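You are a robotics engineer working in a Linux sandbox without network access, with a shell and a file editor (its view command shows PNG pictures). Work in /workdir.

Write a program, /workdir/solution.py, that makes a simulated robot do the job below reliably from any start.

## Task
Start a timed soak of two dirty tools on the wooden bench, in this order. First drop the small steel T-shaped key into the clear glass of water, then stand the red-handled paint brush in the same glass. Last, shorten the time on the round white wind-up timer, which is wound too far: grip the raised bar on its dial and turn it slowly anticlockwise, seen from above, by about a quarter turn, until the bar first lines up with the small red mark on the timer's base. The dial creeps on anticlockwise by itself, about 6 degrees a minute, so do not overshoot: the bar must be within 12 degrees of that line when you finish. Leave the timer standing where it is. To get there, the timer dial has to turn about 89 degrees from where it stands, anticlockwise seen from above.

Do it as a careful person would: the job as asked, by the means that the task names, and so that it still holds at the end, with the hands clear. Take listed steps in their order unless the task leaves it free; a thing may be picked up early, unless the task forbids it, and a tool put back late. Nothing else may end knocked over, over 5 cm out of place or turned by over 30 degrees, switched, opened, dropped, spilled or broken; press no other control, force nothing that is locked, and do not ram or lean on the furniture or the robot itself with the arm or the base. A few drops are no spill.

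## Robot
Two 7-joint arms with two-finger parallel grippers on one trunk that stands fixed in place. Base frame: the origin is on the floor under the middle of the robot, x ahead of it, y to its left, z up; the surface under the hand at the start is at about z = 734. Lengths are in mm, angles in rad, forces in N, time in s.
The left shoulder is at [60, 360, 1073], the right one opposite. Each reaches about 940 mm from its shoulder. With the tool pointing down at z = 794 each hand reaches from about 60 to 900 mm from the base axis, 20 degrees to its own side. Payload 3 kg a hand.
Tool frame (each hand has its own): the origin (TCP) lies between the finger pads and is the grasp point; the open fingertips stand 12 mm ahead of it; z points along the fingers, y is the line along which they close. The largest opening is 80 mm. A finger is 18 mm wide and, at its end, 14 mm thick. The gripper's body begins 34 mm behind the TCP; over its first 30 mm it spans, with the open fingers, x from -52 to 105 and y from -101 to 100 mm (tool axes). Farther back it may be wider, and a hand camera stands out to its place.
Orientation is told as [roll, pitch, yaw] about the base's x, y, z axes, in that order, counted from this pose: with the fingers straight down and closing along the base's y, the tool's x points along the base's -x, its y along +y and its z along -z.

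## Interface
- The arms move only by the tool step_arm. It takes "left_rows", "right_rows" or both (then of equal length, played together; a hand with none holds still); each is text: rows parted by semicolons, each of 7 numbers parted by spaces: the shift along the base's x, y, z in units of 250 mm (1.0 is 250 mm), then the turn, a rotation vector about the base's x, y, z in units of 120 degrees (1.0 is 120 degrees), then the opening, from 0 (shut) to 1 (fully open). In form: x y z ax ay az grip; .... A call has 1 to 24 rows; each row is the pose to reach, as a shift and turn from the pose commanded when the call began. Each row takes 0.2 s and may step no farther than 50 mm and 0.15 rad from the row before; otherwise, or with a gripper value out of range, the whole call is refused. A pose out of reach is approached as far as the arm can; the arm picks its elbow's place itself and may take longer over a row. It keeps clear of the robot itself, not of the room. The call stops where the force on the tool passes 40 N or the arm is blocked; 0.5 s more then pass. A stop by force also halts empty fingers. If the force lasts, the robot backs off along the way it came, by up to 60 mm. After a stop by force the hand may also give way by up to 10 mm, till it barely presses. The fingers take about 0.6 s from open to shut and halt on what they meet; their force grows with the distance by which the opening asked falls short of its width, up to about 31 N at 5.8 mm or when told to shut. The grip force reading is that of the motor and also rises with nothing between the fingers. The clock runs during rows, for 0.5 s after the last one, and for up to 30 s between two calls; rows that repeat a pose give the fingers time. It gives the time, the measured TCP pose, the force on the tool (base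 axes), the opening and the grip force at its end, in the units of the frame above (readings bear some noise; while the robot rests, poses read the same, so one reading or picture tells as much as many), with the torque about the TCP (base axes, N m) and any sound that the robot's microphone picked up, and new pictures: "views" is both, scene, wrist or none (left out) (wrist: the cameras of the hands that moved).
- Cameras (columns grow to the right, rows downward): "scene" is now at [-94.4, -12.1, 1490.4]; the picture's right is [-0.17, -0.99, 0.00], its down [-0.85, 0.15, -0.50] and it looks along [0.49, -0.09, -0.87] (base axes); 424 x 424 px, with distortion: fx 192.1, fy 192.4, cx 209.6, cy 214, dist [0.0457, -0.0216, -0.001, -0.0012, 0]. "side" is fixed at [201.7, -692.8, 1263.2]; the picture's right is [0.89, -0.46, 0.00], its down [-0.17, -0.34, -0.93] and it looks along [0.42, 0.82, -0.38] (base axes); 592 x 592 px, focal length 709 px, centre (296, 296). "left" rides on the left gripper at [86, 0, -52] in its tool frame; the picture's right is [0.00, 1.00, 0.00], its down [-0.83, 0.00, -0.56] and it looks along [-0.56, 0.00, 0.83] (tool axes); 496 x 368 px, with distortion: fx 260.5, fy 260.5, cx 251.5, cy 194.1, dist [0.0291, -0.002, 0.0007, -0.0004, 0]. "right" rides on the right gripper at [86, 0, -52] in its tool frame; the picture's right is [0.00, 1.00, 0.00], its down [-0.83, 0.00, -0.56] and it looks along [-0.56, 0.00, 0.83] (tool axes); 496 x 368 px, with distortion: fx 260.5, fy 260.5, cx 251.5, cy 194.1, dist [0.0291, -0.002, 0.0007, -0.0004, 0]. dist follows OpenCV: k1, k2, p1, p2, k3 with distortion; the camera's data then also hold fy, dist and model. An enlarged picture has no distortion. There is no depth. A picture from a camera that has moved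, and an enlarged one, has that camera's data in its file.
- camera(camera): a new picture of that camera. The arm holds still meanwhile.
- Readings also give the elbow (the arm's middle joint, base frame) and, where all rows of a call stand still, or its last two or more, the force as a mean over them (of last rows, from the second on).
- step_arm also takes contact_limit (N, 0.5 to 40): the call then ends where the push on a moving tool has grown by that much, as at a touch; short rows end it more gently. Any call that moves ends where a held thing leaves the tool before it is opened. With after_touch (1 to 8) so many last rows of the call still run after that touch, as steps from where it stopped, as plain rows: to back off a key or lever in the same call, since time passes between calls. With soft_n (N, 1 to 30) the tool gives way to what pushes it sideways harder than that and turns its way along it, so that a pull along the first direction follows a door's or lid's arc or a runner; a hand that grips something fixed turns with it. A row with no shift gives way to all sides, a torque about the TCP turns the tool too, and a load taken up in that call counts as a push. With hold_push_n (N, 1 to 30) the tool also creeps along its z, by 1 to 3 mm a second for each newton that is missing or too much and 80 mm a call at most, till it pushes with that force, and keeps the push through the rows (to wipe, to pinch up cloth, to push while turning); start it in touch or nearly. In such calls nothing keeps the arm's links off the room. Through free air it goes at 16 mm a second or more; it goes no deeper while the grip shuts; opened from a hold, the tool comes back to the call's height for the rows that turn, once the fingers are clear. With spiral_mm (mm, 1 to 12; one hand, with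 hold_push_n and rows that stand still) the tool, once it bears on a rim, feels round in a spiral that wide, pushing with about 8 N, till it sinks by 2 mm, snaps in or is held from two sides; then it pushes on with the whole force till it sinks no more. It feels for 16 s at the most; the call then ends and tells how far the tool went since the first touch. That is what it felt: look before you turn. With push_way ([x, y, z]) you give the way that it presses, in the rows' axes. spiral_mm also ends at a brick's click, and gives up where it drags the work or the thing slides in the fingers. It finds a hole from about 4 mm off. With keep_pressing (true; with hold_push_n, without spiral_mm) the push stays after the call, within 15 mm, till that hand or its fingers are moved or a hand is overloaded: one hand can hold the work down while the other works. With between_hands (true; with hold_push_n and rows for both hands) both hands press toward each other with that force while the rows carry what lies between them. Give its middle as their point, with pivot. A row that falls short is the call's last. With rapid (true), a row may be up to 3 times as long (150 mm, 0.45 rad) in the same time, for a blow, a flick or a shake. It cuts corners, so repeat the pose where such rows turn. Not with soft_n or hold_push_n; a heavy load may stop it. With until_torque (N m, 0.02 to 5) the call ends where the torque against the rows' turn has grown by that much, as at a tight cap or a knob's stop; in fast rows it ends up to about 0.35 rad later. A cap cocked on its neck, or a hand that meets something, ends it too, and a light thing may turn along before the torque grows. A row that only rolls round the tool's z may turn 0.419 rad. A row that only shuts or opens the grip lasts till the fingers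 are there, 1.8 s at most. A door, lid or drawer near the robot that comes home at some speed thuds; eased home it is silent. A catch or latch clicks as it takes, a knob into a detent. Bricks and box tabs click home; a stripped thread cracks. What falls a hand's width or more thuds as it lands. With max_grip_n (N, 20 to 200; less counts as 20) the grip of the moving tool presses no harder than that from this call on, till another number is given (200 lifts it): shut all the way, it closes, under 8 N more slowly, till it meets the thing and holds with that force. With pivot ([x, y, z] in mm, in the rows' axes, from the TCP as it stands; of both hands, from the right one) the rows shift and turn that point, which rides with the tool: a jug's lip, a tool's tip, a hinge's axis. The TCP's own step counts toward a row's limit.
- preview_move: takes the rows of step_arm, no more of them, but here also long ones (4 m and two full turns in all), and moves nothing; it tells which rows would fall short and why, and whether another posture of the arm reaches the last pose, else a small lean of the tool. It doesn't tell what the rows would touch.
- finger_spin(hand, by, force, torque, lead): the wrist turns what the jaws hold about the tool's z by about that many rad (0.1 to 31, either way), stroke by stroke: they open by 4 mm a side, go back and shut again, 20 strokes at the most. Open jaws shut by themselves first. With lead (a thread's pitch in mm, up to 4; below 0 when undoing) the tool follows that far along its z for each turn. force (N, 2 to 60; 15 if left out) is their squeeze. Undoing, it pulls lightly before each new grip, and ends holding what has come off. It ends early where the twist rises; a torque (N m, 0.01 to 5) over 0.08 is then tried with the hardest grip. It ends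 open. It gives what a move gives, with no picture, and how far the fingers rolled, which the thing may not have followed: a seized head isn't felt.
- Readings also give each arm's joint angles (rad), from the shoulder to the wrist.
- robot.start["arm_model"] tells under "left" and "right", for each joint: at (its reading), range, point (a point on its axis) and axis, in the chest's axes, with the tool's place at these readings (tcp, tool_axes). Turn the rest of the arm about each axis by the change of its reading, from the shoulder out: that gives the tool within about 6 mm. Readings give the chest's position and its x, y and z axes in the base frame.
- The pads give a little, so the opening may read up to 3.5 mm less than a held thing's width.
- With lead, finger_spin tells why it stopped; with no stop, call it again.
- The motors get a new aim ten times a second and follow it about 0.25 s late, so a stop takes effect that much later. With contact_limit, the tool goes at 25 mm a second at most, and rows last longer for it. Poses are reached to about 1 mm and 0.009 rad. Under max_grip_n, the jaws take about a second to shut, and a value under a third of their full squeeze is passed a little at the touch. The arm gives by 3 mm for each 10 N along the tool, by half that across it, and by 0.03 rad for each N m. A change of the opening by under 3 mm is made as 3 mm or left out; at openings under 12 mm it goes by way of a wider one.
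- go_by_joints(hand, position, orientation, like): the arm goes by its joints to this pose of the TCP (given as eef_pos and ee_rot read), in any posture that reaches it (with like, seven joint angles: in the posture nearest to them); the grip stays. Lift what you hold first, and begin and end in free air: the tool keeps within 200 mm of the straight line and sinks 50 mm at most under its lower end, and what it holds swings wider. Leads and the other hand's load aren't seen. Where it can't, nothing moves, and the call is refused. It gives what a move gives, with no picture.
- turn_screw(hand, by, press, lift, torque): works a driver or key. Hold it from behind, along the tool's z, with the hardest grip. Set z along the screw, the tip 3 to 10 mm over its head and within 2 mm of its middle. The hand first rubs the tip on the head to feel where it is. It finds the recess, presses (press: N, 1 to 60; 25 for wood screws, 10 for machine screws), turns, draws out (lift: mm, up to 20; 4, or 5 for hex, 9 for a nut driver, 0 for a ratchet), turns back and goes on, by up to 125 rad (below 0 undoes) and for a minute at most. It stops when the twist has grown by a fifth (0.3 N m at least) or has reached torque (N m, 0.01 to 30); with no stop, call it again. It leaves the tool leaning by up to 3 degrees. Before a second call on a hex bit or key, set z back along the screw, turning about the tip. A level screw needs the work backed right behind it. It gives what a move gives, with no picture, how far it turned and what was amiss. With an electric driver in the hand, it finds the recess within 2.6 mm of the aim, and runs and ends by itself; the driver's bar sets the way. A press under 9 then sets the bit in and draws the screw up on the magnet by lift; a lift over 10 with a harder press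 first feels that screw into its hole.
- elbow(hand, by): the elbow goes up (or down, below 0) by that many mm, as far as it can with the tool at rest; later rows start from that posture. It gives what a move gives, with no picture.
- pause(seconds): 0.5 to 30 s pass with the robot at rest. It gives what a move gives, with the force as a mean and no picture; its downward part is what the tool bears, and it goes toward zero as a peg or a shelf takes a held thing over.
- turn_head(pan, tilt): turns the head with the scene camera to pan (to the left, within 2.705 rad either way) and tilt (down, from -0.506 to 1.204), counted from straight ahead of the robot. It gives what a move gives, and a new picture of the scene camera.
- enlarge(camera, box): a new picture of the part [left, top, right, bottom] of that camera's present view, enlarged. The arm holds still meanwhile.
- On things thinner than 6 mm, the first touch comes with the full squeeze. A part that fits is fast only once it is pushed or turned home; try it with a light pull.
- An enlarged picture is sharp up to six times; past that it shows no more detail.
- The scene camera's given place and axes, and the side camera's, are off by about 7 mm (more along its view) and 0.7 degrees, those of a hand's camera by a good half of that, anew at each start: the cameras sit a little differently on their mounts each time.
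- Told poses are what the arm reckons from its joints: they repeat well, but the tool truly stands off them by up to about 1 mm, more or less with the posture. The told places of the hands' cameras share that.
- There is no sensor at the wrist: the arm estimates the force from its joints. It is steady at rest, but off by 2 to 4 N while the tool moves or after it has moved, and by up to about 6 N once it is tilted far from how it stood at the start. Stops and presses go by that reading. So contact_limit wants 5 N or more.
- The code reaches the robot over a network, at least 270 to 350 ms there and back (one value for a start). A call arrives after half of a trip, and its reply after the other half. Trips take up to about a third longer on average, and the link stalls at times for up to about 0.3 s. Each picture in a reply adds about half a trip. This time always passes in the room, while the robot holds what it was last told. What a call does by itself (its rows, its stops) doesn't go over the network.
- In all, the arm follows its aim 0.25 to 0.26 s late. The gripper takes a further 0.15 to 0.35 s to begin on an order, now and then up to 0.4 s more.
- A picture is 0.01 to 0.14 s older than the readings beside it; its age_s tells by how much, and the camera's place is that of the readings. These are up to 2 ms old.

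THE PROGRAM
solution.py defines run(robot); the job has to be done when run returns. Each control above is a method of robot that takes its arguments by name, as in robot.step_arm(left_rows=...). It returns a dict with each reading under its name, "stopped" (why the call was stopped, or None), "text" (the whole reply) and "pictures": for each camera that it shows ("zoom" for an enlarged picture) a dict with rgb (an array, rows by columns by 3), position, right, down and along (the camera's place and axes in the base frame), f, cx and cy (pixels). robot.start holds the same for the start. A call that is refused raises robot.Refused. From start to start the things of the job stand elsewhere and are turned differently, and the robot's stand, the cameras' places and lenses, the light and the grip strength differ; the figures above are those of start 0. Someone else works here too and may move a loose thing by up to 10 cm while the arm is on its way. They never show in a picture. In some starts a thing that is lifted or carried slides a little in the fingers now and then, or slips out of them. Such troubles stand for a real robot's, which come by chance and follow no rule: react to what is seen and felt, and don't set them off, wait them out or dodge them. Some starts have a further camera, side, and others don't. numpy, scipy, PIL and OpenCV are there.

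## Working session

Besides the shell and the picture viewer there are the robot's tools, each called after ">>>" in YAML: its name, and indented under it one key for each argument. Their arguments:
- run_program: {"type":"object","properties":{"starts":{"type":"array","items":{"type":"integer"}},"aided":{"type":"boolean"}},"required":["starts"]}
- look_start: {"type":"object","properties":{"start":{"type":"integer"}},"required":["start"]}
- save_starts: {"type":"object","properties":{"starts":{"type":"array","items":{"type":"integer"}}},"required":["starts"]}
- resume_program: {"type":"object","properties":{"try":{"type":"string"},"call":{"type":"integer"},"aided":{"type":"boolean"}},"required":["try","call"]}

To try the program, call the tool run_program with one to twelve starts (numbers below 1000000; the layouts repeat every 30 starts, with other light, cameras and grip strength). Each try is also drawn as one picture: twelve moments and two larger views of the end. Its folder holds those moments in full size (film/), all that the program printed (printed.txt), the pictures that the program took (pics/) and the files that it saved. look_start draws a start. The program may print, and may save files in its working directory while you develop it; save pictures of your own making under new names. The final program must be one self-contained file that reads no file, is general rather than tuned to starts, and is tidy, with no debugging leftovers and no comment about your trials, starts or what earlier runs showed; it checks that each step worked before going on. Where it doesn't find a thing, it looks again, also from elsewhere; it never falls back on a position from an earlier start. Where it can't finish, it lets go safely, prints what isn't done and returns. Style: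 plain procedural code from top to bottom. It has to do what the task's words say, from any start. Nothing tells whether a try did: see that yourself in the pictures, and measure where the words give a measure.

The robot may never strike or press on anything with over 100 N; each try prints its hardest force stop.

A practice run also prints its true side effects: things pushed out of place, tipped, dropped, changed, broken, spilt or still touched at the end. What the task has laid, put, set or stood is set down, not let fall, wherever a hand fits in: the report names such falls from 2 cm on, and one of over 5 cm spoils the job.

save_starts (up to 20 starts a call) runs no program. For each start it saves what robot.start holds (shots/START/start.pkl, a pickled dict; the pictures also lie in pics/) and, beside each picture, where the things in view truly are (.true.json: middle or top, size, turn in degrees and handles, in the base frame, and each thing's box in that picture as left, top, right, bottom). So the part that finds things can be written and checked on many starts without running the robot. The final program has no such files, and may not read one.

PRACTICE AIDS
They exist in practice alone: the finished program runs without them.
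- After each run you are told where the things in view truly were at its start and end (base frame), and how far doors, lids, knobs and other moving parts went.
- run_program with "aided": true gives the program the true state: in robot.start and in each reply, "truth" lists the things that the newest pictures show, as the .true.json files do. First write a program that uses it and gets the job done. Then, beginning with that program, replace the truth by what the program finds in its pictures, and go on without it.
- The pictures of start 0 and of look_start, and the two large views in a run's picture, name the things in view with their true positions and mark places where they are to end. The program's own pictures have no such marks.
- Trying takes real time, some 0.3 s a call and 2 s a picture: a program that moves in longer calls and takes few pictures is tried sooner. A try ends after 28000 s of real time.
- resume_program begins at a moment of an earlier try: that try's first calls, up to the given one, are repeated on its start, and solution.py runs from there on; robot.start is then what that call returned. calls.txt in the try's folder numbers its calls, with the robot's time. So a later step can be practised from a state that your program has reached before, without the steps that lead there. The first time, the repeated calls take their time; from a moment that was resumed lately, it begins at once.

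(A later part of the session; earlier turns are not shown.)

```bash
cd /workdir && cat src/d_bench.py src/e_find.py
```

```text
# The bench and what stands on it

def find_wall(job, views, step):
    """The wall's normal and distance: the line behind which the wood ends for good."""
    grid = make_grid([max(v["tool"][0][0] for v in views) - 80, -600], [1200, 600], step)
    seen = sum(top_view(v, v["tones"], grid, job["z"])[..., 3] for v in views)
    wood = sum(top_view(v, v["wood"], grid, job["z"]) for v in views)
    xy, wood = grid_xy(grid)[seen > 0.99], wood[seen > 0.99] / seen[seen > 0.99]
    best = (8000 / step ** 2, None, None)
    for angle in np.radians(np.r_[-20:-3:1.0, -3:3:0.25, 3:21:1.0]):
        normal = heading(angle)[:2]
        before = np.cumsum(np.bincount(np.clip(xy @ normal / step + 0.5, 0, None).astype(int), wood - 0.4, 1))
        run = before - np.minimum.accumulate(before)
        if run.max() > best[0]:
            best = (run.max(), normal, (run.argmax() + 0.5) * step)
    if best[1] is not None:
        job["wall"] = best[1:]
    return best[1] is not None


def bench_grid(job, step):
    """A grid over the stretch of bench that the latest views cover."""
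    middle = np.mean([v["tool"][0] for v in job["views"]], 0)
    return make_grid([middle[0] - 260, middle[1] - 330], [job["wall"][1] + 20, middle[1] + 330], step)


def measure_bench(job):
    """Refines the bench's height and the wall, and finds the front edge: the strongest line that runs along the wall."""
    views, grid = job["views"], bench_grid(job, 1.5)
    wood = np.mean([top_view(v, v["wood"], grid, job["z"]) for v in views], 0) > 0.6
    levels = job["z"] + np.arange(-15, 16, 1.5)
    sharpness = np.array([(agreement([top_view(v, v["tones"], grid, z) for v in views]) * wood).mean() for z in levels])
    job["z"] = np.average(levels, weights=np.maximum(sharpness - 0.7 * sharpness.max(), 0) + 1e-12)
    find_wall(job, views, 2.0)
    tones, count = usual_tones(views, grid, job["z"])
    rise = np.clip(np.gradient(tones, axis=0) * [1, 2, 4], -0.1, 0.1)[count > 2]
    rows = (grid_xy(grid)[count > 2] @ job["wall"][0] / 1.5).astype(int)
    lines = sum(np.abs(np.bincount(rows, rise[:, k])) for k in range(3))
    job["front"] = 1.5 * (0.5 + ndi.uniform_filter1d(lines, 3)[:int((job["wall"][1] - 150) / 1.5)].argmax())


def survey(job, xy):
    """New views from all round a place on the bench, by both hands."""
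    normal, distance = job["wall"]
    job["views"] = []
    for hand in HANDS[::-1]:
        centre = xy - normal * max(0.0, xy @ normal - distance + 165) + [0, 65 * SIDE[hand]]
        arm = centre - shoulder(hand)[:2]
        centre -= unit(arm) * max(0.0, np.linalg.norm(arm) - 740)
        ring = [(-45, -12, 30), (10, 5, 45), (60, -10, 30), (115, -5, 40), (170, -22, 10), (225, -15, 25)]
        if -SIDE[hand] * swing_twist(hand, pose(job, hand)[1])[2] > np.pi / 2:
            ring.reverse()
        job["opening"][hand] = 80.0
        for yaw, pitch, back in ring:
            yaw = -SIDE[hand] * np.radians(yaw)
            travel(job, hand, (np.r_[centre, job["z"] + TRAVEL] - back * heading(yaw), tool_axes(yaw, np.radians(pitch))))
            job["views"].append(look(job, hand))


def level_cost(views, grid, z):
    """How badly the views agree that the level z is a surface, and how many see bare wood through it."""
    layers = np.array([top_view(v, v["tones"], grid, z) for v in views])
    seen = (layers[..., 3] > 0.99).astype(np.float32)
    count, tones = seen.sum(0), layers[..., :3] * seen[..., None]
    off = np.minimum(np.abs(tones - tones.sum(0) / np.maximum(count, 1)[..., None]) @ np.float32([0.6, 1, 1]), 0.5)
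    return 1.5 * ((off * seen).sum(0) + 0.9) / (count + 2) - agreement(layers), sum(top_view(v, v["wood"], grid, z) for v in views)


def smoothest_levels(cost):
    """Semi-global matching: the level of each cell that is cheap and like its neighbours'."""
    total = np.zeros_like(cost)
    for axis in (1, 2):
        lines, sums = np.ascontiguousarray(np.moveaxis(cost, axis, 0)), np.moveaxis(total, axis, 0)
        for order in (range(len(lines)), reversed(range(len(lines)))):
            path = np.zeros_like(lines[0])
            for i in order:
                best = np.minimum(path, 1.0)
                best[1:] = np.minimum(best[1:], path[:-1] + 0.08)
                best[:-1] = np.minimum(best[:-1], path[1:] + 0.08)
                path = lines[i] + best
                path -= path.min(0)
                sums[i] += path
    return total.argmin(0)


def map_obstacles(job, xy, target):
    """Maps the distance to the things that stand round a place, without the glass and what lies under the target's points."""
    grid = make_grid(xy - 190, xy + 190, 1.5)
    levels = np.arange(0, 104, 2.0)
    cost, wood = np.array([level_cost(job["views"], grid, job["z"] + z) for z in levels]).swapaxes(0, 1)
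    cost[1:] += 0.4 * np.minimum(wood[1:], 3) + 0.1 * np.clip(np.cumsum(np.minimum(wood, 1), 0)[1:] - 8, 0, 10)
    heights = ndi.median_filter(levels[smoothest_levels(cost)], 3)
    cells = grid_xy(grid)
    depth = cells @ job["wall"][0]
    heights[(depth < job["front"] + 3) | (depth > job["wall"][1] - 12) | (np.linalg.norm(cells - job["glass"], axis=2) < GLASS_RADIUS + 4)] = 0
    tops = np.zeros(grid["shape"])
    np.maximum.at(tops, tuple(np.clip(np.round(xy_to_cell(grid, target)), 0, len(tops) - 1).astype(int).T), target[:, 2] - job["z"] + 14)
    heights[heights < ndi.grey_dilation(tops, 5)] = 0
    heights = ndi.grey_opening(np.where(heights > 4, ndi.grey_closing(heights, 13), 0), 3)
    solid = (heights[..., None] >= np.arange(0, 135, 1.5)) & (heights[..., None] > 0)
    job["obstacles"] = (grid, ((ndi.distance_transform_edt(~solid) - ndi.distance_transform_edt(solid)) * 1.5 - 0.75).astype(np.float32))
    job["H"] = heights


# Finding the things

def ring_scores(image, grid, inner, outer):
    """The image's mean over a ring round each cell, in each of eight sectors."""
    half = int(outer / grid["step"]) + 1
    x, y = np.mgrid[-half:half + 1, -half:half + 1] * grid["step"]
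    ring = np.clip(np.minimum(np.hypot(x, y) - inner, outer - np.hypot(x, y)) / grid["step"] + 0.5, 0, 1)
    sector = np.round(np.arctan2(y, x) / (np.pi / 4)) % 8
    kernels = [ring * (sector == k) for k in range(8)]
    return np.array([cv2.filter2D(image, -1, kernel / kernel.sum(), borderType=cv2.BORDER_CONSTANT) for kernel in kernels])


def peak(scores, grid):
    cell = np.array(np.unravel_index(scores.argmax(), scores.shape))
    near = cell + combinations([-1, 0, 1], [-1, 0, 1]).T
    weights = sample(scores, near) - sample(scores, near).min() + 1e-9
    return cell_to_xy(grid, weights @ near / weights.sum()), scores.max()


def find_glass(job, views, grid):
    """The middle of the glass, by the thin ring of its rim."""
    layers = []
    for v in views:
        layer = top_view(v, v["tones"], grid, job["z"] + GLASS_HEIGHT - 1)
        grey = np.ascontiguousarray(layer[..., 0])
        line = cv2.morphologyEx(grey, cv2.MORPH_BLACKHAT, np.ones((7, 7))) + 0.5 * cv2.morphologyEx(grey, cv2.MORPH_TOPHAT, np.ones((7, 7)))
        layers.append(np.dstack([np.minimum(line / 0.35, 1), cv2.erode(np.ascontiguousarray(layer[..., 3]), np.ones((7, 7)))]))
    lines = median_layer(layers)[0][..., 0]
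    r = GLASS_RADIUS - 1.5
    scores = ring_scores(lines, grid, r - 1, r + 1) - ring_scores(lines, grid, r + 3, r + 6)
    xy, score = peak(np.sort(scores, 0)[1:6].mean(0), grid)
    job["log"] = score
    return xy if score > 0.2 else None


def find_timer(job, views, grid):
    """The middle of the timer, by its white dial."""
    tones, count = usual_tones(views, grid, job["z"] + DIAL_TOP)
    white = (tones[..., 0] - 2 * np.abs(tones[..., 2])) * (count > 0)
    face = np.minimum(ring_scores(white, grid, DIAL_RADIUS - 4, DIAL_RADIUS - 1), ring_scores(white, grid, 5, DIAL_RADIUS - 4).min(0))
    scores = face - ring_scores(white, grid, DIAL_RADIUS + 1, DIAL_RADIUS + 4)
    xy, score = peak(np.sort(scores, 0)[1:5].mean(0) * (ndi.minimum_filter(count, int(70 / grid["step"])) > 0), grid)
    job["log"] = score
    return xy if score > 0.5 else None


def key_pattern():
    """Points on and round the key, whose head lies toward +x, and their brightness and greyness."""
    u, v = np.mgrid[-38:38.1:1.0, -20:20.1:1.0]
    shaft, shank, head = [np.clip(np.minimum(np.minimum(u - a, b - u), half - np.abs(v)) + 0.5, 0, 1)
                          for a, b, half in ((-30.5, -6.5, 1.7), (-6.5, 24, 2.6), (24, 30.5, 13))]
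    near = (ndi.distance_transform_edt(shaft + shank + head < 0.5) < 6) & ((u + v) % 2 == 0)
    patterns = [ndi.gaussian_filter(image, 0.9)[near] for image in (shank - 0.2 * shaft - head, -0.7 * shaft - shank - 0.7 * head)]
    return (u + 1j * v)[near], [unit(pattern - pattern.mean()) for pattern in patterns]


def key_likeness(tones, grid, places, pattern, every=1):
    """How well the key fits at each of the places (x, y, angle)."""
    points, (bright, grey) = pattern
    xy = places[:, :1] + 1j * places[:, 1:2] + np.exp(1j * places[:, 2:]) * points[::every]
    cells = xy_to_cell(grid, np.stack([xy.real, xy.imag], -1))
    total = 0
    for channel, expected, share, noise in ((0, bright, 0.4, 0.03), (2, grey, 0.6, 0.008)):
        values = sample(tones[..., channel], cells)
        values -= values.mean(1, keepdims=True)
        total += share * values @ unit(expected[::every]) / np.sqrt((values ** 2 + noise ** 2).sum(1))
    return total


def find_key(job, views, grid, height=4.0):
    """The middle of the key and the direction of its head."""
    tones, count = usual_tones(views, grid, job["z"] + height)
    strip = cv2.morphologyEx(np.minimum(tones[..., 2], 0.3), cv2.MORPH_BLACKHAT, np.ones((11, 11)))
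    strip *= ndi.minimum_filter(count, 11) >= min(len(views), 3)
    cells = np.argwhere((strip == ndi.maximum_filter(strip, 3)) & (strip > 0.02))
    cells = cells[np.argsort(-strip[tuple(cells.T)])[:250]]
    if len(cells) == 0:
        return None
    which, angle, along = combinations(range(len(cells)), np.radians(np.arange(0, 360, 10)), [-14, -6, 2])
    places = np.c_[cell_to_xy(grid, cells[which.astype(int)]) + along[:, None] * heading(angle)[:, :2], angle]
    pattern = key_pattern()
    places = places[np.argsort(-key_likeness(tones, grid, places, pattern, 5))[:12]]
    for size in (2, 2, 1, 1, 0.5, 0.25):
        tried = places[:, None] + size * combinations([-1, 0, 1], [-1, 0, 1], [-0.04, 0, 0.04]).T
        scores = key_likeness(tones, grid, tried.reshape(-1, 3), pattern).reshape(len(places), -1)
        places = tried[np.arange(len(places)), scores.argmax(1)]
    x, y, angle = places[scores.max(1).argmax()]
    job["log"] = scores.max()
    return (np.array([x, y, job["z"] + height]), heading(angle)) if scores.max() > 0.5 else None


def redness(view):
    return ((view["tones"][..., 2] > 0.6) & (view["tones"][..., 1] > 0.5)).astype(np.uint8)


def handle_errors(views, depths, tip, axis, across):
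    """How far (mm) the handle's two edges and its middle are, in each view, from fitting the red; hidden parts count little."""
    along = np.r_[np.arange(4, HANDLE_LENGTH - 3, 5), 0, 0, 0, [HANDLE_LENGTH] * 3]
    half = np.interp(along, *HANDLE_HALF_WIDTH) * ((along > 0) & (along < HANDLE_LENGTH))
    middles, errors = tip + along[:, None] * axis, []
    for view, depth in zip(views, depths):
        side = unit(np.cross(axis, middles[12] - view["p"]))
        reach = np.hypot(half * (side @ across), np.minimum(half, HANDLE_HALF_THICK) * (side @ np.cross(axis, across)))
        points = middles + np.multiply.outer([-1, 1, 0], reach)[..., None] * side
        cells = project(view, points)[..., ::-1]
        seen = (sample(view["mask"], cells) > 254) & (cells > 1).all(-1) & (cells < np.array(depth.shape) - 2).all(-1)
        gaps = sample(depth, cells) * ((points - view["p"]) @ view["R"][:, 2]) / view["K"][0, 0]
        gaps[2] = np.maximum(gaps[2] + 0.7 * np.minimum(reach, 8), 0)
        hidden = np.clip((0.13 - sample(view["tones"][..., 2], cells)) / 0.08, 0, 1)
        errors.append(np.where(seen, gaps + hidden * (np.minimum(gaps, 1.5 + 0.1 * gaps) - gaps), np.nan))
    return np.hstack(errors)


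def fit_brush(views, guesses):
    """The brush (tip of the handle, direction of the bristles, direction of its width) that fits the red best."""
    depths = [(ndi.distance_transform_edt(1 - red) - 0.5) * (1 - red) - (ndi.distance_transform_edt(red) - 0.5) * red for red in map(redness, views)]
    best = (0.4, None)
    for tip, axis, across in guesses:
        def brush(x):
            turn = Rot.from_rotvec(x[3:] / 60).as_matrix()
            return tip + x[:3] + 60 * (axis - turn @ axis), turn @ axis, turn @ across

        def misfit(x):
            return np.r_[np.nan_to_num(handle_errors(views, depths, *brush(x)), nan=1).ravel(), 0.02 * x, 0.5 * x[3:] @ axis]

        x = np.zeros(6)
        for scale in (8, 3, 1):
            x = least_squares(misfit, x, loss="cauchy", f_scale=scale, max_nfev=12).x
        errors = handle_errors(views, depths, *brush(x))
        shares = (np.abs(np.nan_to_num(errors, nan=9)) < 1.5).sum(1) / np.maximum(np.isfinite(errors).sum(1), 20)
        if min(shares[:2].mean(), shares[2]) > best[0]:
            best = (min(shares[:2].mean(), shares[2]), brush(x))
    LOG[:] = [best[0]]
    return best[1]


def find_brush(job, views, grid):
    """The brush, wherever most views see something long and red."""
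    grid = make_grid(grid["low"], cell_to_xy(grid, grid["shape"]), 4.0)
    levels = job["z"] + np.arange(2, 190, 4.0)
    images = [np.dstack([redness(v), v["mask"] > 0]).astype(np.float32) for v in views]
    votes = np.stack([sum(top_view(v, image, grid, z) for v, image in zip(views, images)) for z in levels], 2)
    labels, count = ndi.label(votes[..., 0] > np.maximum(2.5, 0.65 * votes[..., 1]), np.ones((3, 3, 3)))
    guesses = []
    for label in 1 + np.argsort(-np.bincount(labels.ravel(), minlength=2)[1:])[:min(count, 3)]:
        cells = np.argwhere(labels == label)
        points = np.c_[cell_to_xy(grid, cells[:, :2]), levels[cells[:, 2]]]
        axis = np.linalg.svd(points - points.mean(0), full_matrices=False)[2][0]
        if np.ptp(points @ axis) > 55:
            across = unit(np.cross(UP, axis) + 1e-6)
            guesses += [(points.mean(0) - 66 * way * axis, way * axis, way * across) for way in (1, -1)]
    return fit_brush(views, guesses)


def read_dial(job, view, xy):
    """From a close view of the timer: its axis, the bar's direction, and the red mark's direction if it shows."""
    xy = find_timer(job, [view], make_grid(xy - 62, xy + 62, 1.0))
    if xy is None:
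        return None
    grid = make_grid(xy - 48, xy + 48, 0.25)
    grey = top_view(view, np.ascontiguousarray(view["tones"][..., 0]), grid, job["z"] + BAR_TOP)
    radius = np.linalg.norm(grid_xy(grid) - xy, axis=2)
    dot = (radius < 6) & (grey < np.median(grey[radius < 20]) - 0.7)
    if dot.sum() < 40:
        return None
    centre = cell_to_xy(grid, ndi.center_of_mass(dot))
    angles = np.radians(np.arange(0, 180, 0.5))
    along, across = np.r_[-15:-3.9:0.5, 4:15.1:0.5], np.arange(-7, 7.1, 0.5)
    points = (centre[0] + 1j * centre[1]) + np.exp(1j * angles)[:, None, None] * (along[:, None] + 1j * across)
    section = sample(grey, xy_to_cell(grid, np.stack([points.real, points.imag], -1))).mean(1)
    bar = angles[(np.diff(section, axis=1) ** 2).sum(1).argmax()]
    offsets = grid_xy(grid) - centre
    red = (top_view(view, redness(view).astype(np.float32), grid, job["z"] + MARK_TOP) > 0.5) & (np.linalg.norm(offsets, axis=2) < 46)
    labels, _ = ndi.label(red)
    sizes = np.bincount(labels.ravel(), minlength=2)[1:] * grid["step"] ** 2
    sizes[sizes > 70] = 0
    x, y = offsets[labels == 1 + sizes.argmax()].mean(0) if sizes.max() > 5 else (0, 0)
    return centre, bar, np.arctan2(y, x) if 35 < np.hypot(x, y) < 43 else None


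LOG=[]
```

```bash
cd /workdir && cat src/f_plan.py src/g_steps.py src/z_run.py && cat devtail.py build.sh lib.py rep.py
```

```text
# Planning where a hand fits

def block(low, high, step, far_low=None, far_high=None):
    """Points on a box's surface; with far_low and far_high, its end of least z has other x and y bounds."""
    low, high = np.array(low, float), np.array(high, float)
    shares = combinations(*[np.linspace(0, 1, int(n) + 1) for n in np.ceil((high - low) / step)]).T
    shares = shares[((shares == 0) | (shares == 1)).any(1)]
    points = low + shares * (high - low)
    if far_low is not None:
        far = np.array(far_low) + shares[:, :2] * (np.array(far_high) - far_low)
        points[:, :2] += (far - points[:, :2]) * (1 - shares[:, 2:])
    return points


def body_points():
    """The outside of a gripper's body, its camera and the wrist, in tool axes."""
    camera = block([-12.5] * 3, [12.5] * 3, 9) @ CAMERA_AXES.T + [93, 0, -64]
    wrist = [radius * heading(np.arange(16) * np.pi / 8) + [0, 0, z] for radius, z in ((45, -108), (45, -140), (50, -180), (55, -220), (55, -260))]
    return np.vstack([block([-19, -103, -100], [19, 101, -34], [10, 8, 11], [-30, -103], [30, 101]),
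                      block([-52, -17, -81], [-29, 17, -44], 9), camera, np.linspace([30, 0, -89], [82, 0, -68], 8), *wrist,
                      block([-8, -111, -125], [8, -100, -80], 16), block([-62, 20, -140], [20, 88, -112], 28)])


def finger_points(openings):
    """The outside of the two fingers at each of the openings, in tool axes."""
    one = np.vstack([block([-9, 0, -6], [9, 14, 10], [6, 7, 8]), block([-10.5, 4, -23], [10.5, 14, -6], 8, [-10.5, 10], [10.5, 25]),
                     block([-10.5, 10, -34], [10.5, 25, -23], 11)]) + np.multiply.outer(openings, [0, 0.5, 0])[:, None]
    return np.concatenate([one, one * [1, -1, 1]], 1)


def placed(points, places, axes):
    return (points @ axes.swapaxes(-1, -2) + places[..., None, :]).astype(np.float32)


def room_from_things(job, points):
    grid, distances = job["obstacles"]
    cells = np.round((points - np.float32([*grid["low"], job["z"]])) / grid["step"]).astype(np.int32)
    inside = np.clip(cells, 0, np.array(distances.shape, np.int32) - 1)
    return (distances[inside[..., 0], inside[..., 1], inside[..., 2]] + np.abs(cells - inside).max(-1) * grid["step"]).min(-1)


def room_from_glass(job, points):
    out = np.hypot(points[..., 0] - job["glass"][0], points[..., 1] - job["glass"][1]) - GLASS_RADIUS
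    over = points[..., 2] - job["z"] - GLASS_HEIGHT
    room = np.hypot(np.maximum(out, 0), np.maximum(over, 0)) + np.minimum(np.maximum(out, over), 0)
    if job["standing"] is not None:
        tip, axis, _ = job["standing"]
        room = np.minimum(room, np.linalg.norm(points - tip - np.clip((points - tip) @ axis, 0, 100)[..., None] * axis, axis=-1) - 18)
    return room.min(-1)


def room_from_wall(job, points):
    return job["wall"][1] - 3 - (points[..., :2] @ job["wall"][0]).max(-1)


def room_for_hand(job, places, axes, openings):
    """The least gap (mm) between the hand and its surroundings at each of the poses."""
    body, gaps = body_points(), []
    for part in np.array_split(np.arange(len(places)), 1 + len(places) // 200):
        trunk, fingers = placed(body, places[part], axes[part]), placed(finger_points(openings[part]), places[part], axes[part])
        both = np.concatenate([trunk, fingers], 1)
        gaps.append(np.min([room_from_things(job, both), room_from_glass(job, both), room_from_wall(job, both), trunk[..., 2].min(1) - job["z"]], 0))
    return np.concatenate(gaps)


def reach_to_spare(hand, places, axes):
    """Roughly how far (mm) the poses lie within the arm's reach and the range of its wrist."""
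    along = axes[..., 2]
    to_wrist = places - 207 * along - shoulder(hand)
    across = unit(to_wrist - (to_wrist * along).sum(-1, keepdims=True) * along)
    turn = SIDE[hand] * np.arctan2((across * axes[..., 1]).sum(-1), -(across * axes[..., 0]).sum(-1))
    return np.minimum(712 - np.linalg.norm(to_wrist - 88 * across, axis=-1), 150 * (np.abs(wrapped(turn - 0.785 + np.pi)) - 0.33))


def in_reach(job, hand, *poses):
    park(job, HANDS[hand == "right"])
    path = path_through(hand, [pose(job, hand), *poses], 300, 0.7)
    return "short" not in job["robot"].preview_move(**rows_for(job, hand, path[-24:]))["text"]


def best_reachable(job, merits, spare, route):
    """The hand and number of the best choice whose route (a list of poses) that hand can follow."""
    ranks = np.array([merits + 0.02 * np.minimum(spare[hand], 80) + 3 * np.minimum(spare[hand], 0) for hand in HANDS])
    ranks[HANDS.index(job["hand"])] += 0.7
    for _ in range(10):
        which, number = np.unravel_index(ranks.argmax(), ranks.shape)
        if ranks[which, number] < -30:
            break
        if in_reach(job, HANDS[which], *route(number)):
            job["hand"] = HANDS[which]
            print("  plan", HANDS[which], "rank %.1f merit %.1f spare %.0f" % (ranks[which, number], merits[number], spare[HANDS[which]][number]), "try", _)
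            return HANDS[which], number
        ranks[which, spare[HANDS[which]] < spare[HANDS[which]][number] + 6] = -np.inf
    raise Unfinished("no hand can get there")


def tcp_height(pitch):
    """How high the TCP stands over what the rounded fingertips touch."""
    return 4 + 8.4 * np.cos(pitch) + 5 * np.abs(np.sin(pitch))


def grasp_choices(job, origin, axis, half_width, alongs, skews, pitches, slacks):
    """Ways to take a long thing across its axis from above: their poses, openings and the gaps that they leave."""
    along, skew, pitch, left, right = combinations(alongs, np.radians(skews), np.radians(pitches), slacks, slacks)
    yaw = np.arctan2(axis[1], axis[0]) + skew
    span = (half_width(along) + 8 * np.abs(np.sin(skew))) / np.abs(np.cos(skew))
    middles = origin + along[:, None] * axis
    places = middles + heading(yaw + np.pi / 2) * (left - right)[:, None] / 2
    places[:, 2] = np.where(middles[:, 2] < job["z"] + 15, job["z"], middles[:, 2] - 3) + tcp_height(pitch)
    axes, openings = tool_axes(yaw, pitch), 2 * span + left + right
    room = np.minimum(room_for_hand(job, places, axes, openings), 1.5 * np.minimum(left, right))
    return {"along": along, "skew": wrapped(skew, np.pi), "pitch": pitch, "yaw": yaw, "middle": middles,
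            "place": places, "axes": axes, "opening": openings, "room": room}


# Steps that the jobs share

def search(job, finder, name):
    """Finds a thing in the latest views, or else in new ones from there and from either side."""
    for shift in (None, 0, 230, -230):
        if shift is not None:
            survey(job, job["focus"] + [0, shift])
        found = finder(job, job["views"], bench_grid(job, 1.0)) if job["views"] else None
        if found is not None:
            return found
    raise Unfinished(f"the {name} was not found")


def look_at(job, hand, point, yaws, slant, distance, height):
    """Brings the hand's camera to the first of the yaws from which it can see the point, keeping the TCP at that height at least."""
    for yaw, extra in itertools.product(yaws, (0, 0.25)):
        p, axes = raised(job, viewpoint(point, yaw, slant + extra, distance, np.radians(-10)), height)
        if room_from_wall(job, placed(body_points(), p, axes)) > 15 and reach_to_spare(hand, p, axes) > 10:
            return move(job, hand, raised(job, pose(job, hand), height), (p, axes), step=35)
    return False


def touch_down(job, hand, place, axes):
    """Lowers the open hand until its fingertips touch or are a little below the place; gives how far above it they stopped."""
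    move(job, hand, (place - 2.5 * UP, axes), step=10, contact_limit=6)
    miss = pose(job, hand)[0][2] - place[2]
    print("  touch %.1f" % miss, bool(job["reading"]["stopped"]), job["reading"][hand + "_contact_force"])
    return miss


def pick_up(job, hand, place, axes, opening, widths):
    """Takes hold of a thing from above and lifts it clear; tells whether it is in the hand."""
    set_grip(job, hand, opening)
    move(job, hand, (np.r_[place[:2], pose(job, hand)[0][2]], axes))
    if touch_down(job, hand, place, axes) < 4:
        move(job, hand, (np.r_[place[:2], max(pose(job, hand)[0][2] + 0.8, place[2] - 1)], axes))
        set_grip(job, hand, 0, max_grip_n=200)
        print("  width", width(job, hand))
        if widths[0] < width(job, hand) < widths[1]:
            move(job, hand, (pose(job, hand)[0] + 30 * UP, axes), step=5)
            move(job, hand, raised(job, pose(job, hand), 140), step=20)
            return widths[0] < width(job, hand) < widths[1]
        set_grip(job, hand, opening)
    move(job, hand, raised(job, pose(job, hand), 140), step=20)
    return False


def check_glass(job, views):
    """Finds the glass again in these views; tells whether it was found."""
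    found = find_glass(job, views, make_grid(job["glass"] - 160, job["glass"] + 160, 1.0))
    print("  glass", found, job["glass"], job["log"])
    if found is not None:
        job["glass"] = found
    return found is not None


# The key

def take_key(job):
    """Picks up the key across its shank; gives the hand and the key's middle and axis in tool axes, or None."""
    middle, axis = search(job, find_key, "key")
    job["glass"] = search(job, find_glass, "glass")
    map_obstacles(job, middle[:2], middle + np.arange(-30, 31)[:, None] * axis)
    choices = grasp_choices(job, middle, axis, lambda along: 3.0, [-4, 4, 10], [*range(-40, 41, 10), *range(140, 221, 10)], range(-36, 37, 9), [4, 9])
    merits = np.minimum(choices["room"], 12) - 9 * choices["skew"] ** 2 - 7 * choices["pitch"] ** 2 - 0.1 * np.abs(choices["along"] - 4)
    spare = {hand: np.minimum(*[reach_to_spare(hand, choices["place"] + up * UP, choices["axes"]) for up in (0, 200)]) for hand in HANDS}
    hand, n = best_reachable(job, merits, spare, lambda n: [raised(job, (choices["place"][n], choices["axes"][n])), (choices["place"][n], choices["axes"][n])])
    place, axes = choices["place"][n], choices["axes"][n]
    print("  key", middle.round(1), {k: np.round(choices[k][n] * (57.3 if k in ("skew", "pitch", "yaw") else 1), 1).item() for k in ("along", "skew", "pitch", "yaw", "opening", "room")})
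    job["opening"][hand] = 80.0
    travel(job, hand, raised(job, (place, axes), 130))
    seen = find_key(job, [look(job, hand)], make_grid(middle - 60, middle + 60, 1.0), middle[2] - job["z"])
    print("  seen", seen and (seen[0] - middle).round(1), job["log"])
    if seen is None or np.linalg.norm(seen[0] - middle) > 5 or seen[1] @ axis < 0.99:
        return None
    if not pick_up(job, hand, place, axes, choices["opening"][n], (1.0, 9.0)):
        return None
    direction = heading(choices["yaw"][n])
    return hand, (middle - place) @ direction * direction @ axes + (middle - place)[2] * axes[2], direction @ axes


def drop_key(job, hand, middle, axis):
    """Lets the key go, aslant and with its lower end inside the rim; tells whether it got that far."""
    yaw_now = swing_twist(hand, pose(job, hand)[1])[2]
    yaws = yaw_now + np.radians([0, 30, -30, 60, -60, 100, -100, 140, -140])
    look_at(job, hand, np.r_[job["glass"], job["z"] + GLASS_HEIGHT], yaws, np.radians(22), 150, 140)
    if not check_glass(job, [look(job, hand)]) or width(job, hand) < 1.0:
        return False
    yaw_now = swing_twist(hand, pose(job, hand)[1])[2]
    turn, pitch = combinations(np.radians(np.arange(-120, 121, 15)), np.radians(np.arange(-45, 46, 5)))
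    axes = tool_axes(yaw_now + turn, pitch)
    slope = np.abs(axes[:, 2] @ axis)
    places = np.r_[job["glass"], job["z"] + GLASS_HEIGHT + 4] - axes @ middle
    body = placed(body_points(), places, axes)
    room = np.min([room_from_glass(job, body), room_from_wall(job, body), room_from_things(job, body)], 0)
    merits = np.minimum(room, 12) - 25 * np.abs(slope - 0.6) - np.abs(turn) + reach_to_spare(hand, places, axes).clip(None, 10)
    place, axes = places[merits.argmax()], axes[merits.argmax()]
    print("  drop", np.degrees([turn[merits.argmax()], pitch[merits.argmax()]]).round(), room[merits.argmax()], slope[merits.argmax()])
    move(job, hand, (place + 35 * UP, axes), step=20)
    move(job, hand, (place, axes), step=10, contact_limit=6)
    check_glass(job, [look(job, hand)])
    if width(job, hand) < 1.0 or np.linalg.norm(pose(job, hand)[0] - place) > 4:
        return False
    set_grip(job, hand, 20)
    move(job, hand, (place + 50 * UP, axes))
    job["opening"][hand] = 80.0
    look_at(job, hand, np.r_[job["glass"], job["z"] + 10], yaws, np.radians(5), 230, 140)
    look_closely(job, hand, np.r_[job["glass"], job["z"] + 10], 55)
    return True


# The brush

def brush_points(tip, axis, across):
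    along, side = combinations(np.arange(0, BRUSH_LENGTH, 1.5), np.linspace(-1, 1, 21))
    return tip + along[:, None] * axis + (side * np.interp(along, *HANDLE_HALF_WIDTH))[:, None] * across


def take_brush(job):
    """Picks up the brush near its handle's tip, with the bristles away from the camera; gives the hand and the brush in tool axes, or None."""
    tip, axis, across = brush = search(job, find_brush, "brush")
    job["glass"] = search(job, find_glass, "glass")
    map_obstacles(job, (tip + 50 * axis)[:2], brush_points(*brush))
    choices = grasp_choices(job, tip, axis, lambda along: np.interp(along, *HANDLE_HALF_WIDTH), range(19, 55, 5), range(-24, 25, 4), range(-20, 21, 5), [1.5, 3, 6])
    swung = placed(brush_points(*brush)[::23] - tip - choices["along"][:, None, None] * axis, choices["middle"], Rot.from_rotvec(choices["skew"][:, None] * UP).as_matrix())
    merits = np.minimum(choices["room"], 8) + 0.15 * np.minimum(room_from_things(job, swung + 8 * UP), 5) - 8 * choices["skew"] ** 2 - 5 * choices["pitch"] ** 2
    spare = {hand: np.minimum(*[reach_to_spare(hand, choices["place"] + up * UP, choices["axes"]) for up in (0, 200)]) for hand in HANDS}
    job["hand"] = "right"
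    spare["left"] -= 1000
    hand, n = best_reachable(job, merits, spare, lambda n: [raised(job, (choices["place"][n], choices["axes"][n])), (choices["place"][n], choices["axes"][n])])
    place, axes = choices["place"][n], choices["axes"][n]
    print("  brush", tip.round(1), {k: np.round(choices[k][n] * (57.3 if k in ("skew", "pitch", "yaw") else 1), 1).item() for k in ("along", "skew", "pitch", "yaw", "opening", "room")})
    job["opening"][hand] = 80.0
    travel(job, hand, raised(job, (place, axes), 130))
    seen = fit_brush([look(job, hand)], [brush])
    print("  seen", seen and (seen[0] - tip).round(1), LOG)
    if not pick_up(job, hand, place, axes, choices["opening"][n], (10.0, 24.0)):
        return None
    turn = Rot.from_rotvec(choices["skew"][n] * UP).as_matrix()
    held = (choices["middle"][n] - place) @ axes * [1, 0, 1]
    return hand, (held - choices["along"][n] * turn @ axis @ axes, turn @ axis @ axes, np.array([0.0, 1.0, 0.0]))


def holding_pose(held, bristles, lean_to, lean):
    """The tool pose that puts the end of the bristles there, with the brush leaning that way by that much, flat side down."""
    tip, axis, across = held
    across = unit(across - (across @ axis) * axis)
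    down, side = -UP * np.cos(lean) - heading(lean_to) * np.sin(lean), heading(lean_to - np.pi / 2)
    axes = np.stack([down, side, np.cross(down, side)], -1) @ np.stack([axis, across, np.cross(axis, across)])
    return bristles - axes @ (tip + BRUSH_LENGTH * axis), axes


def stand_brush(job, hand, held):
    other = HANDS[hand == "right"]
    lean_to = np.radians(65)
    glass = np.r_[job["glass"], job["z"]]
    above = holding_pose(held, glass + (GLASS_HEIGHT + 25) * UP, lean_to, np.radians(15))
    move(job, hand, raised(job, pose(job, hand), above[0][2] - job["z"]), above, step=25, turn=0.1)
    print("  above", (pose(job, hand)[0] - above[0]).round(1), job["reading"][hand + "_joint angles"])
    park(job, other)
    move(job, other, viewpoint(glass + 160 * UP, lean_to + np.radians(65) + np.pi, np.radians(55), 340))
    views = [look(job, other), look(job, hand)]
    check_glass(job, views[:1])
    p, axes = pose(job, hand)
    seen = fit_brush(views, [(p + axes @ held[0], axes @ held[1], axes @ held[2])])
    print("  held", np.round(held, 2).tolist(), LOG)
    held = ((seen[0] - p) @ axes, seen[1] @ axes, held[2])
    print("  seen", np.round(held, 2).tolist(), (seen[2] @ axes).round(2))
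    glass = np.r_[job["glass"], job["z"]]
    way = heading(lean_to)
    move(job, hand, holding_pose(held, glass + (GLASS_HEIGHT + 15) * UP, lean_to, np.radians(15)), step=20)
    move(job, hand, holding_pose(held, glass + 60 * UP - 8 * way, lean_to, np.radians(18)), holding_pose(held, glass + 30 * UP - 15 * way, lean_to, np.radians(24)), step=10, contact_limit=6)
    look(job, other)
    end = holding_pose(held, glass + 4 * UP - 18 * way, lean_to, np.radians(25))
    move(job, hand, end, step=5, contact_limit=5)
    print("  end", (pose(job, hand)[0] - end[0]).round(1), bool(job["reading"]["stopped"]), job["reading"][hand + "_contact_force"])
    look(job, other)
    move(job, hand, (pose(job, hand)[0] + 1 * UP, pose(job, hand)[1]))
    set_grip(job, hand, 50)
    look(job, other)
    p, axes = pose(job, hand)
    move(job, hand, (p - 45 * axes[:, 2], axes), (p - 45 * axes[:, 2] + 80 * UP, axes), step=20)
    job["opening"][hand] = 80.0
    views = [look(job, other)]
    job["standing"] = (glass + 7 * UP - 22 * way + BRUSH_LENGTH * (0.87 * UP + 0.5 * way), -(0.87 * UP + 0.5 * way), None)
    park(job, other)
    move(job, hand, (pose(job, hand)[0] + 40 * UP, tool_axes(swing_twist(hand, axes)[2] - 0.5, -0.3)))


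# The timer

def read_timer(job, hand, xy):
    point = np.r_[xy, job["z"] + DIAL_TOP]
    yaw_now = swing_twist(hand, pose(job, hand)[1])[2]
    yaws = sorted(-SIDE[hand] * np.radians(np.arange(-60, 230, 20)), key=lambda yaw: abs(yaw - yaw_now))
    look_at(job, hand, point, yaws, np.radians(3), 290, TRAVEL)
    return read_dial(job, look_closely(job, hand, point, 52), xy)


def turn_timer(job, xy):
    centre, bar, mark = read_timer(job, job["hand"], xy)
    print("  dial", centre.round(1), np.degrees([bar, mark]).round(1))
    needed = (mark - bar + 0.3) % np.pi - 0.3 - np.radians(4)
    map_obstacles(job, centre, np.r_[centre, job["z"] + BAR_TOP] + (np.arange(36)[:, None, None] * heading(np.arange(0, 6.3, 0.05))).reshape(-1, 3))
    quarter, pitch = combinations(range(4), np.radians(np.arange(-20, 21, 5)))
    shares = np.linspace(0, 1, 9)
    yaws = (bar + quarter * np.pi / 2)[:, None] + needed * shares
    axes = tool_axes(yaws.ravel(), np.repeat(pitch, 9))
    places = np.c_[np.tile(centre, (len(axes), 1)), job["z"] + DIAL_TOP + tcp_height(np.repeat(pitch, 9))]
    openings = np.where(quarter % 2, 50.0, 22.0)
    room = room_for_hand(job, places, axes, np.repeat(openings, 9)).reshape(-1, 9).min(1)
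    merits = np.minimum(room, 10) - 3 * (quarter % 2) - 20 * pitch ** 2
    spare = {hand: reach_to_spare(hand, places, axes).reshape(-1, 9).min(1) for hand in HANDS}
    hand, n = best_reachable(job, merits, spare, lambda n: [raised(job, (places[9 * n], axes[9 * n])), *zip(places[9 * n:9 * n + 9:2], axes[9 * n:9 * n + 9:2])])
    print("  timer", quarter[n], np.degrees(pitch[n]), room[n], np.degrees(needed))
    place = places[9 * n]
    job["opening"][hand] = openings[n]
    travel(job, hand, (place + 70 * UP, axes[9 * n]))
    touch_down(job, hand, place, axes[9 * n])
    place = np.r_[centre, pose(job, hand)[0][2] + 1.0]
    move(job, hand, (place, axes[9 * n]))
    set_grip(job, hand, 0, max_grip_n=20)
    print("  width", width(job, hand), job["reading"][hand + "_contact_force"])
    look(job, hand)
    for k in (4, 8):
        move(job, hand, (place, axes[9 * n + k]), turn=0.04)
        print("  turned", width(job, hand), job["reading"][hand + "_contact_force"], job["reading"][hand + "_torque"])
        look(job, hand)
    set_grip(job, hand, openings[n])
    move(job, hand, raised(job, pose(job, hand)))
    job["opening"][hand] = 80.0
    centre, bar, mark = read_timer(job, hand, xy)
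    print("  dial", centre.round(1), np.degrees([bar, mark]).round(1))


def run(robot):
    job = {"robot": robot, "reading": robot.start, "opening": dict.fromkeys(HANDS, 80.0), "gain": {}, "lens": {},
           "mount": dict.fromkeys(HANDS, np.zeros(6)), "z": BENCH_Z, "hand": "right", "standing": None}
    find_wall(job, [make_view(job, hand, robot.start["pictures"][hand]) for hand in HANDS], 4.0)
    job["focus"] = np.array([job["wall"][1] - 170, 15.0])
    survey(job, job["focus"])
    calibrate(job, job["views"])
    measure_bench(job)
    timer = search(job, find_timer, "timer")
    while (held := take_key(job)) is None:
        job["views"] = []
    print(drop_key(job, *held), job["reading"]["t"])
    while (held := take_brush(job)) is None:
        job["views"] = []
    stand_brush(job, *held)
    print(job["reading"]["t"])
    turn_timer(job, timer)
    for hand in HANDS:
        park(job, hand)


import pickle as _pickle, time as _time, traceback as _tb
class _Proxy:
    def __init__(s, robot):
        s._r = robot; s.start = robot.start; s.Refused = robot.Refused; s.log = [("start", {}, dict(robot.start))]
    def __getattr__(s, name):
        def call(**kw):
            try:
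                r = getattr(s._r, name)(**kw)
            except s._r.Refused as e:
                s.log.append((name, kw, "REFUSED " + str(e))); raise
            s.log.append((name, kw, dict(r)))
            return r
        return call
_run = run
def run(robot):
    p = _Proxy(robot)
    try:
        _run(p)
    except Exception:
        print(_tb.format_exc()[-700:])
    finally:
        _pickle.dump(p.log, open("log.pkl", "wb"))
cd /workdir; cat src/*.py devtail.py > solution.py; python3 -m pyflakes solution.py 2>/dev/null | head
import glob,pickle,json,time,sys
from mont import mont
SRC=''.join(open(f).read() for f in sorted(glob.glob('/workdir/src/[a-y]_*.py')))
exec(compile(SRC,'sol','exec'))
def truth(s):
    th={}
    for f in glob.glob(f'/workdir/shots/{s%30}/pics/*.true.json'):
        for t in json.load(open(f))['things']: th[t['name']]=t
    return th
def newjob(reading,robot=None):
    return dict(robot=robot,reading=reading,opening={h:80. for h in HANDS},gain={},mount={h:np.zeros(6) for h in HANDS},lens={},z=BENCH_Z)
np.set_printoptions(precision=1,suppress=True,linewidth=170)
def loadlog(d): return pickle.load(open(d+'/log.pkl','rb'))
def logviews(L,job=None):
    job=job or newjob(L[0][2]); V=[]
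    for h in HANDS: make_view(job,h,L[0][2]['pictures'][h]) if L[0][2].get('pictures',{}).get(h) else None
    for i,(n,kw,r) in enumerate(L):
        if isinstance(r,str): continue
        if 'left_eef_pos' in r: job['reading']=r
        if n in('camera','enlarge') and kw['camera'] in HANDS:
            v=make_view(job,kw['camera'],list(r['pictures'].values())[0]); v['call']=i; v['zoom']=n=='enlarge'; v['truth']={t['name']:t for t in r.get('truth') or []}; v['t']=job['reading']['t']; V.append(v)
    return job,V
def recal(job,V):
    for v in V: v['p'],v['R']=mounted(v['told'],job['mount'][v['hand']])
def bgr(v): return np.ascontiguousarray(v['rgb'][...,::-1])
def norm8(a,lo=None,hi=None):
    lo=np.percentile(a,1) if lo is None else lo; hi=np.percentile(a,99) if hi is None else hi
    return cv2.cvtColor(np.clip((a-lo)/(hi-lo)*255,0,255).astype(np.uint8),cv2.COLOR_GRAY2BGR)
from lib import *
def track(d,names=('steel t key','glass tumbler','paint brush','timer dial','wind-up','led bulb','black power')):
    L=loadlog(d); last={}; t=0
    for i,(n,kw,r) in enumerate(L):
        if isinstance(r,str): print(i,r[:200]); continue
        t=r.get('t',t)
        for x in r.get('truth') or []:
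            for k in names:
                if k in x['name']:
                    st=np.array([*x['centre'],x.get('yaw',0),x.get('tilt',0),(x.get('now',0)+t/10 if 'now' in x else 0)])
                    if k in last and np.abs(st-last[k]).max()>2.5: print(' ',i,t,k,st[:5] if 'now' not in x else (st[:3],x['now']))
                    if k not in last or np.abs(st-last[k]).max()>2.5: last[k]=st
if __name__=='__main__': track(sys.argv[1])
```

View /workdir/start0/pics/000_side.png

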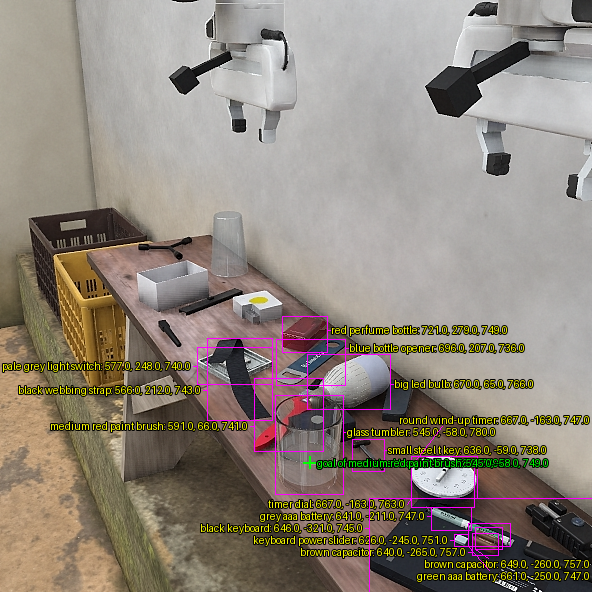

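```bash
cd /workdir && ls runs runs/010_start60 && cat runs/010_start60/printed.txt && cat runs/010_start60/calls.txt | cut -c1-110 | tail -90; nproc; cat x3.py
```

```text
runs:
003_start0
004_start0
005_start0
005_start1
005_start18
005_start2
006_start0
007_start0
008_start34
008_start39
008_start42
008_start44
008_start48
008_start50
008_start53
008_start57
009_start60
010_start60
011_start60
012_start120
012_start61
012_start63
012_start65
012_start66
012_start90

runs/010_start60:
calls.txt
film
film.png
log.pkl
pics
printed.txt
solution.py
  plan right rank 6.2 merit 3.9 spare 80 try 0
  key [634.3 -58.8 738.4] {'along': -4.0, 'skew': -40.0, 'pitch': -18.0, 'yaw': 45.7, 'opening': 39.3, 'room': 9.8}
  seen [ 0.2 -0.6  0. ] 0.8545449633030084
  touch 1.2 True [1.7, -1.7, 0.3]
  width 5.0
  glass [545.21480566 -57.68078114] [544.85558637 -57.8547971 ] 0.49171114
  drop [ 0. 20.] 35.07753571859655 0.6156614753256584
  glass None [545.21480566 -57.68078114] 0.11010327
True 93.3
  plan right rank 4.1 merit 1.8 spare 151 try 0
  brush [506.7  15.8 741.6] {'along': 19.0, 'skew': 24.0, 'pitch': -10.0, 'yaw': 55.0, 'opening': 32.4, 'room': 2.6}
  seen [-2.8 -6.  24.3] [np.float64(0.967741935483871)]
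  touch 0.8 True [1.7, -0.1, -0.3]
  width 0.0
  plan right rank 11.0 merit 8.8 spare 119 try 0
  brush [570.8  69.6 741.8] {'along': 19.0, 'skew': 0.0, 'pitch': 0.0, 'yaw': 125.1, 'opening': 29.6, 'room': 9.0}
  seen [ 2.1 -2.5  9.1] [np.float64(0.9516129032258065)]
  touch 0.1 True [1.0, 0.3, 0.4]
  width 17.3
  above [-0.2 -0.  -0.6] [-0.724, 0.895, 1.124, 2.386, -0.808, -0.56, -3.515]
  glass [543.59964256 -57.70681297] [544.81787039 -57.82493165] 0.21747518
  held [[19.0, -0.0, 4.97], [-1.0, 0.0, -0.01], [0.0, 1.0, 0.0]] [np.float64(0.7647058823529411)]
  seen [[18.44, -2.89, 5.77], [-1.0, 0.03, 0.0], [0.0, 1.0, 0.0]] [ 0.03  1.   -0.06]
  end [ 0.3  0.6 11.4] True [-1.8, 0.8, 2.1]
227.7
  dial [ 666.8 -162.2] [ 51.  116.8]
  plan right rank 12.3 merit 10.0 spare 155 try 0
  timer 0.0 0.0 13.400971412658691 61.75169395082179
  touch -1.4 True [1.2, -0.1, -1.2]
  width 5.0 [0.7, 0.4, -1.4]
  turned 5.0 [0.9, -0.4, 0.7] [-0.04, 0.09, -0.11]
  turned 5.0 [1.5, -0.2, 0.0] [0.0, 0.01, -0.16]
  dial [ 666.5 -160.5] [114.5 177.1]
38 81.7 s step_arm
39 82.1 s camera
40 84.0 s step_arm
41 86.9 s step_arm
42 87.2 s camera
43 88.9 s step_arm
44 90.2 s step_arm
45 93.3 s step_arm
46 93.7 s enlarge
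47 99.5 s preview_move
48 101.9 s step_arm
49 102.3 s camera
50 104.0 s step_arm
51 105.0 s step_arm
52 111.0 s step_arm
53 112.0 s step_arm
54 113.6 s step_arm
55 115.2 s step_arm
56 117.5 s step_arm
57 121.1 s step_arm
58 124.7 s step_arm
59 125.0 s camera
60 128.2 s step_arm
61 128.5 s camera
62 131.7 s step_arm
63 132.0 s camera
64 135.0 s step_arm
65 135.3 s camera
66 138.3 s step_arm
67 138.7 s camera
68 141.6 s step_arm
69 142.0 s camera
70 145.9 s step_arm
71 151.1 s step_arm
72 151.4 s camera
73 154.4 s step_arm
74 154.8 s camera
75 157.8 s step_arm
76 158.1 s camera
77 161.2 s step_arm
78 161.5 s camera
79 164.7 s step_arm
80 165.0 s camera
81 168.2 s step_arm
82 168.5 s camera
83 174.9 s preview_move
84 179.5 s step_arm
85 179.8 s camera
86 181.6 s step_arm
87 182.7 s step_arm
88 188.6 s step_arm
89 189.6 s step_arm
90 191.0 s step_arm
91 193.0 s step_arm
92 194.8 s step_arm
93 200.2 s step_arm
94 203.2 s step_arm
95 206.6 s step_arm
96 206.9 s camera
97 207.4 s camera
98 208.8 s step_arm
99 213.1 s step_arm
100 213.5 s camera
101 215.6 s step_arm
102 215.9 s camera
103 217.2 s step_arm
104 218.6 s step_arm
105 218.9 s camera
106 221.3 s step_arm
107 221.7 s camera
108 224.9 s step_arm
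109 227.7 s step_arm
110 229.9 s step_arm
111 230.2 s enlarge
112 233.6 s preview_move
113 239.6 s step_arm
114 241.7 s step_arm
115 245.8 s step_arm
116 246.8 s step_arm
117 249.3 s step_arm
118 249.7 s camera
119 253.4 s step_arm
120 253.8 s camera
121 257.6 s step_arm
122 257.9 s camera
123 259.4 s step_arm
124 261.3 s step_arm
125 264.9 s step_arm
126 265.2 s enlarge
127 269.0 s step_arm
2
def run(robot):
    job=dict(robot=robot,reading=robot.start,opening={'right':22.,'left':80.},z=734.)
    h='right'; T={t['name']:t for t in robot.start['truth']}; c=np.array(T['timer dial']['centre']); job['wall']=(np.array([1.,0]),c[0]+124)
    A=tool_axes(np.radians(29.5)); p=np.r_[c[:2],779.]
    travel(job,h,(p+25*UP,A))
    c=np.array({t['name']:t for t in robot.camera(camera='right')['truth']}['timer dial']['centre']); p=np.r_[c[:2],779.]
    move(job,h,(p+25*UP,A)); move(job,h,(p-4*UP,A),step=10,contact_limit=6); move(job,h,(pose(job,h)[0]+UP,A)); set_grip(job,h,0)
    def st():
        r=job['reading']; T={t['name']:t for t in robot.camera(camera='right')['truth']}
        return np.array([T['timer dial']['now'],T['round wind-up timer']['yaw']])
    out=[]; a=st(); print('w',width(job,h),job['reading']['right_grip_force'],a)
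    for push,turn in ((30,0.05),(30,0.02),(23,0.05),(17,0.05),(12,0.05),(7,0.05)):
        p,A=pose(job,h)
        move(job,h,*[(p,A)]*6,hold_push_n=push,keep_pressing=True); p,A=pose(job,h)
        move(job,h,(p,Rot.from_euler('z',10,degrees=True).as_matrix()@A),turn=turn,hold_push_n=push,keep_pressing=True)
        b=st(); out.append(f"{push}: dial {a[0]-b[0]:.1f} base {b[1]-a[1]:.0f} T {job['reading']['right_torque'][2]}"); a=b
    print(' | '.join(out))
```

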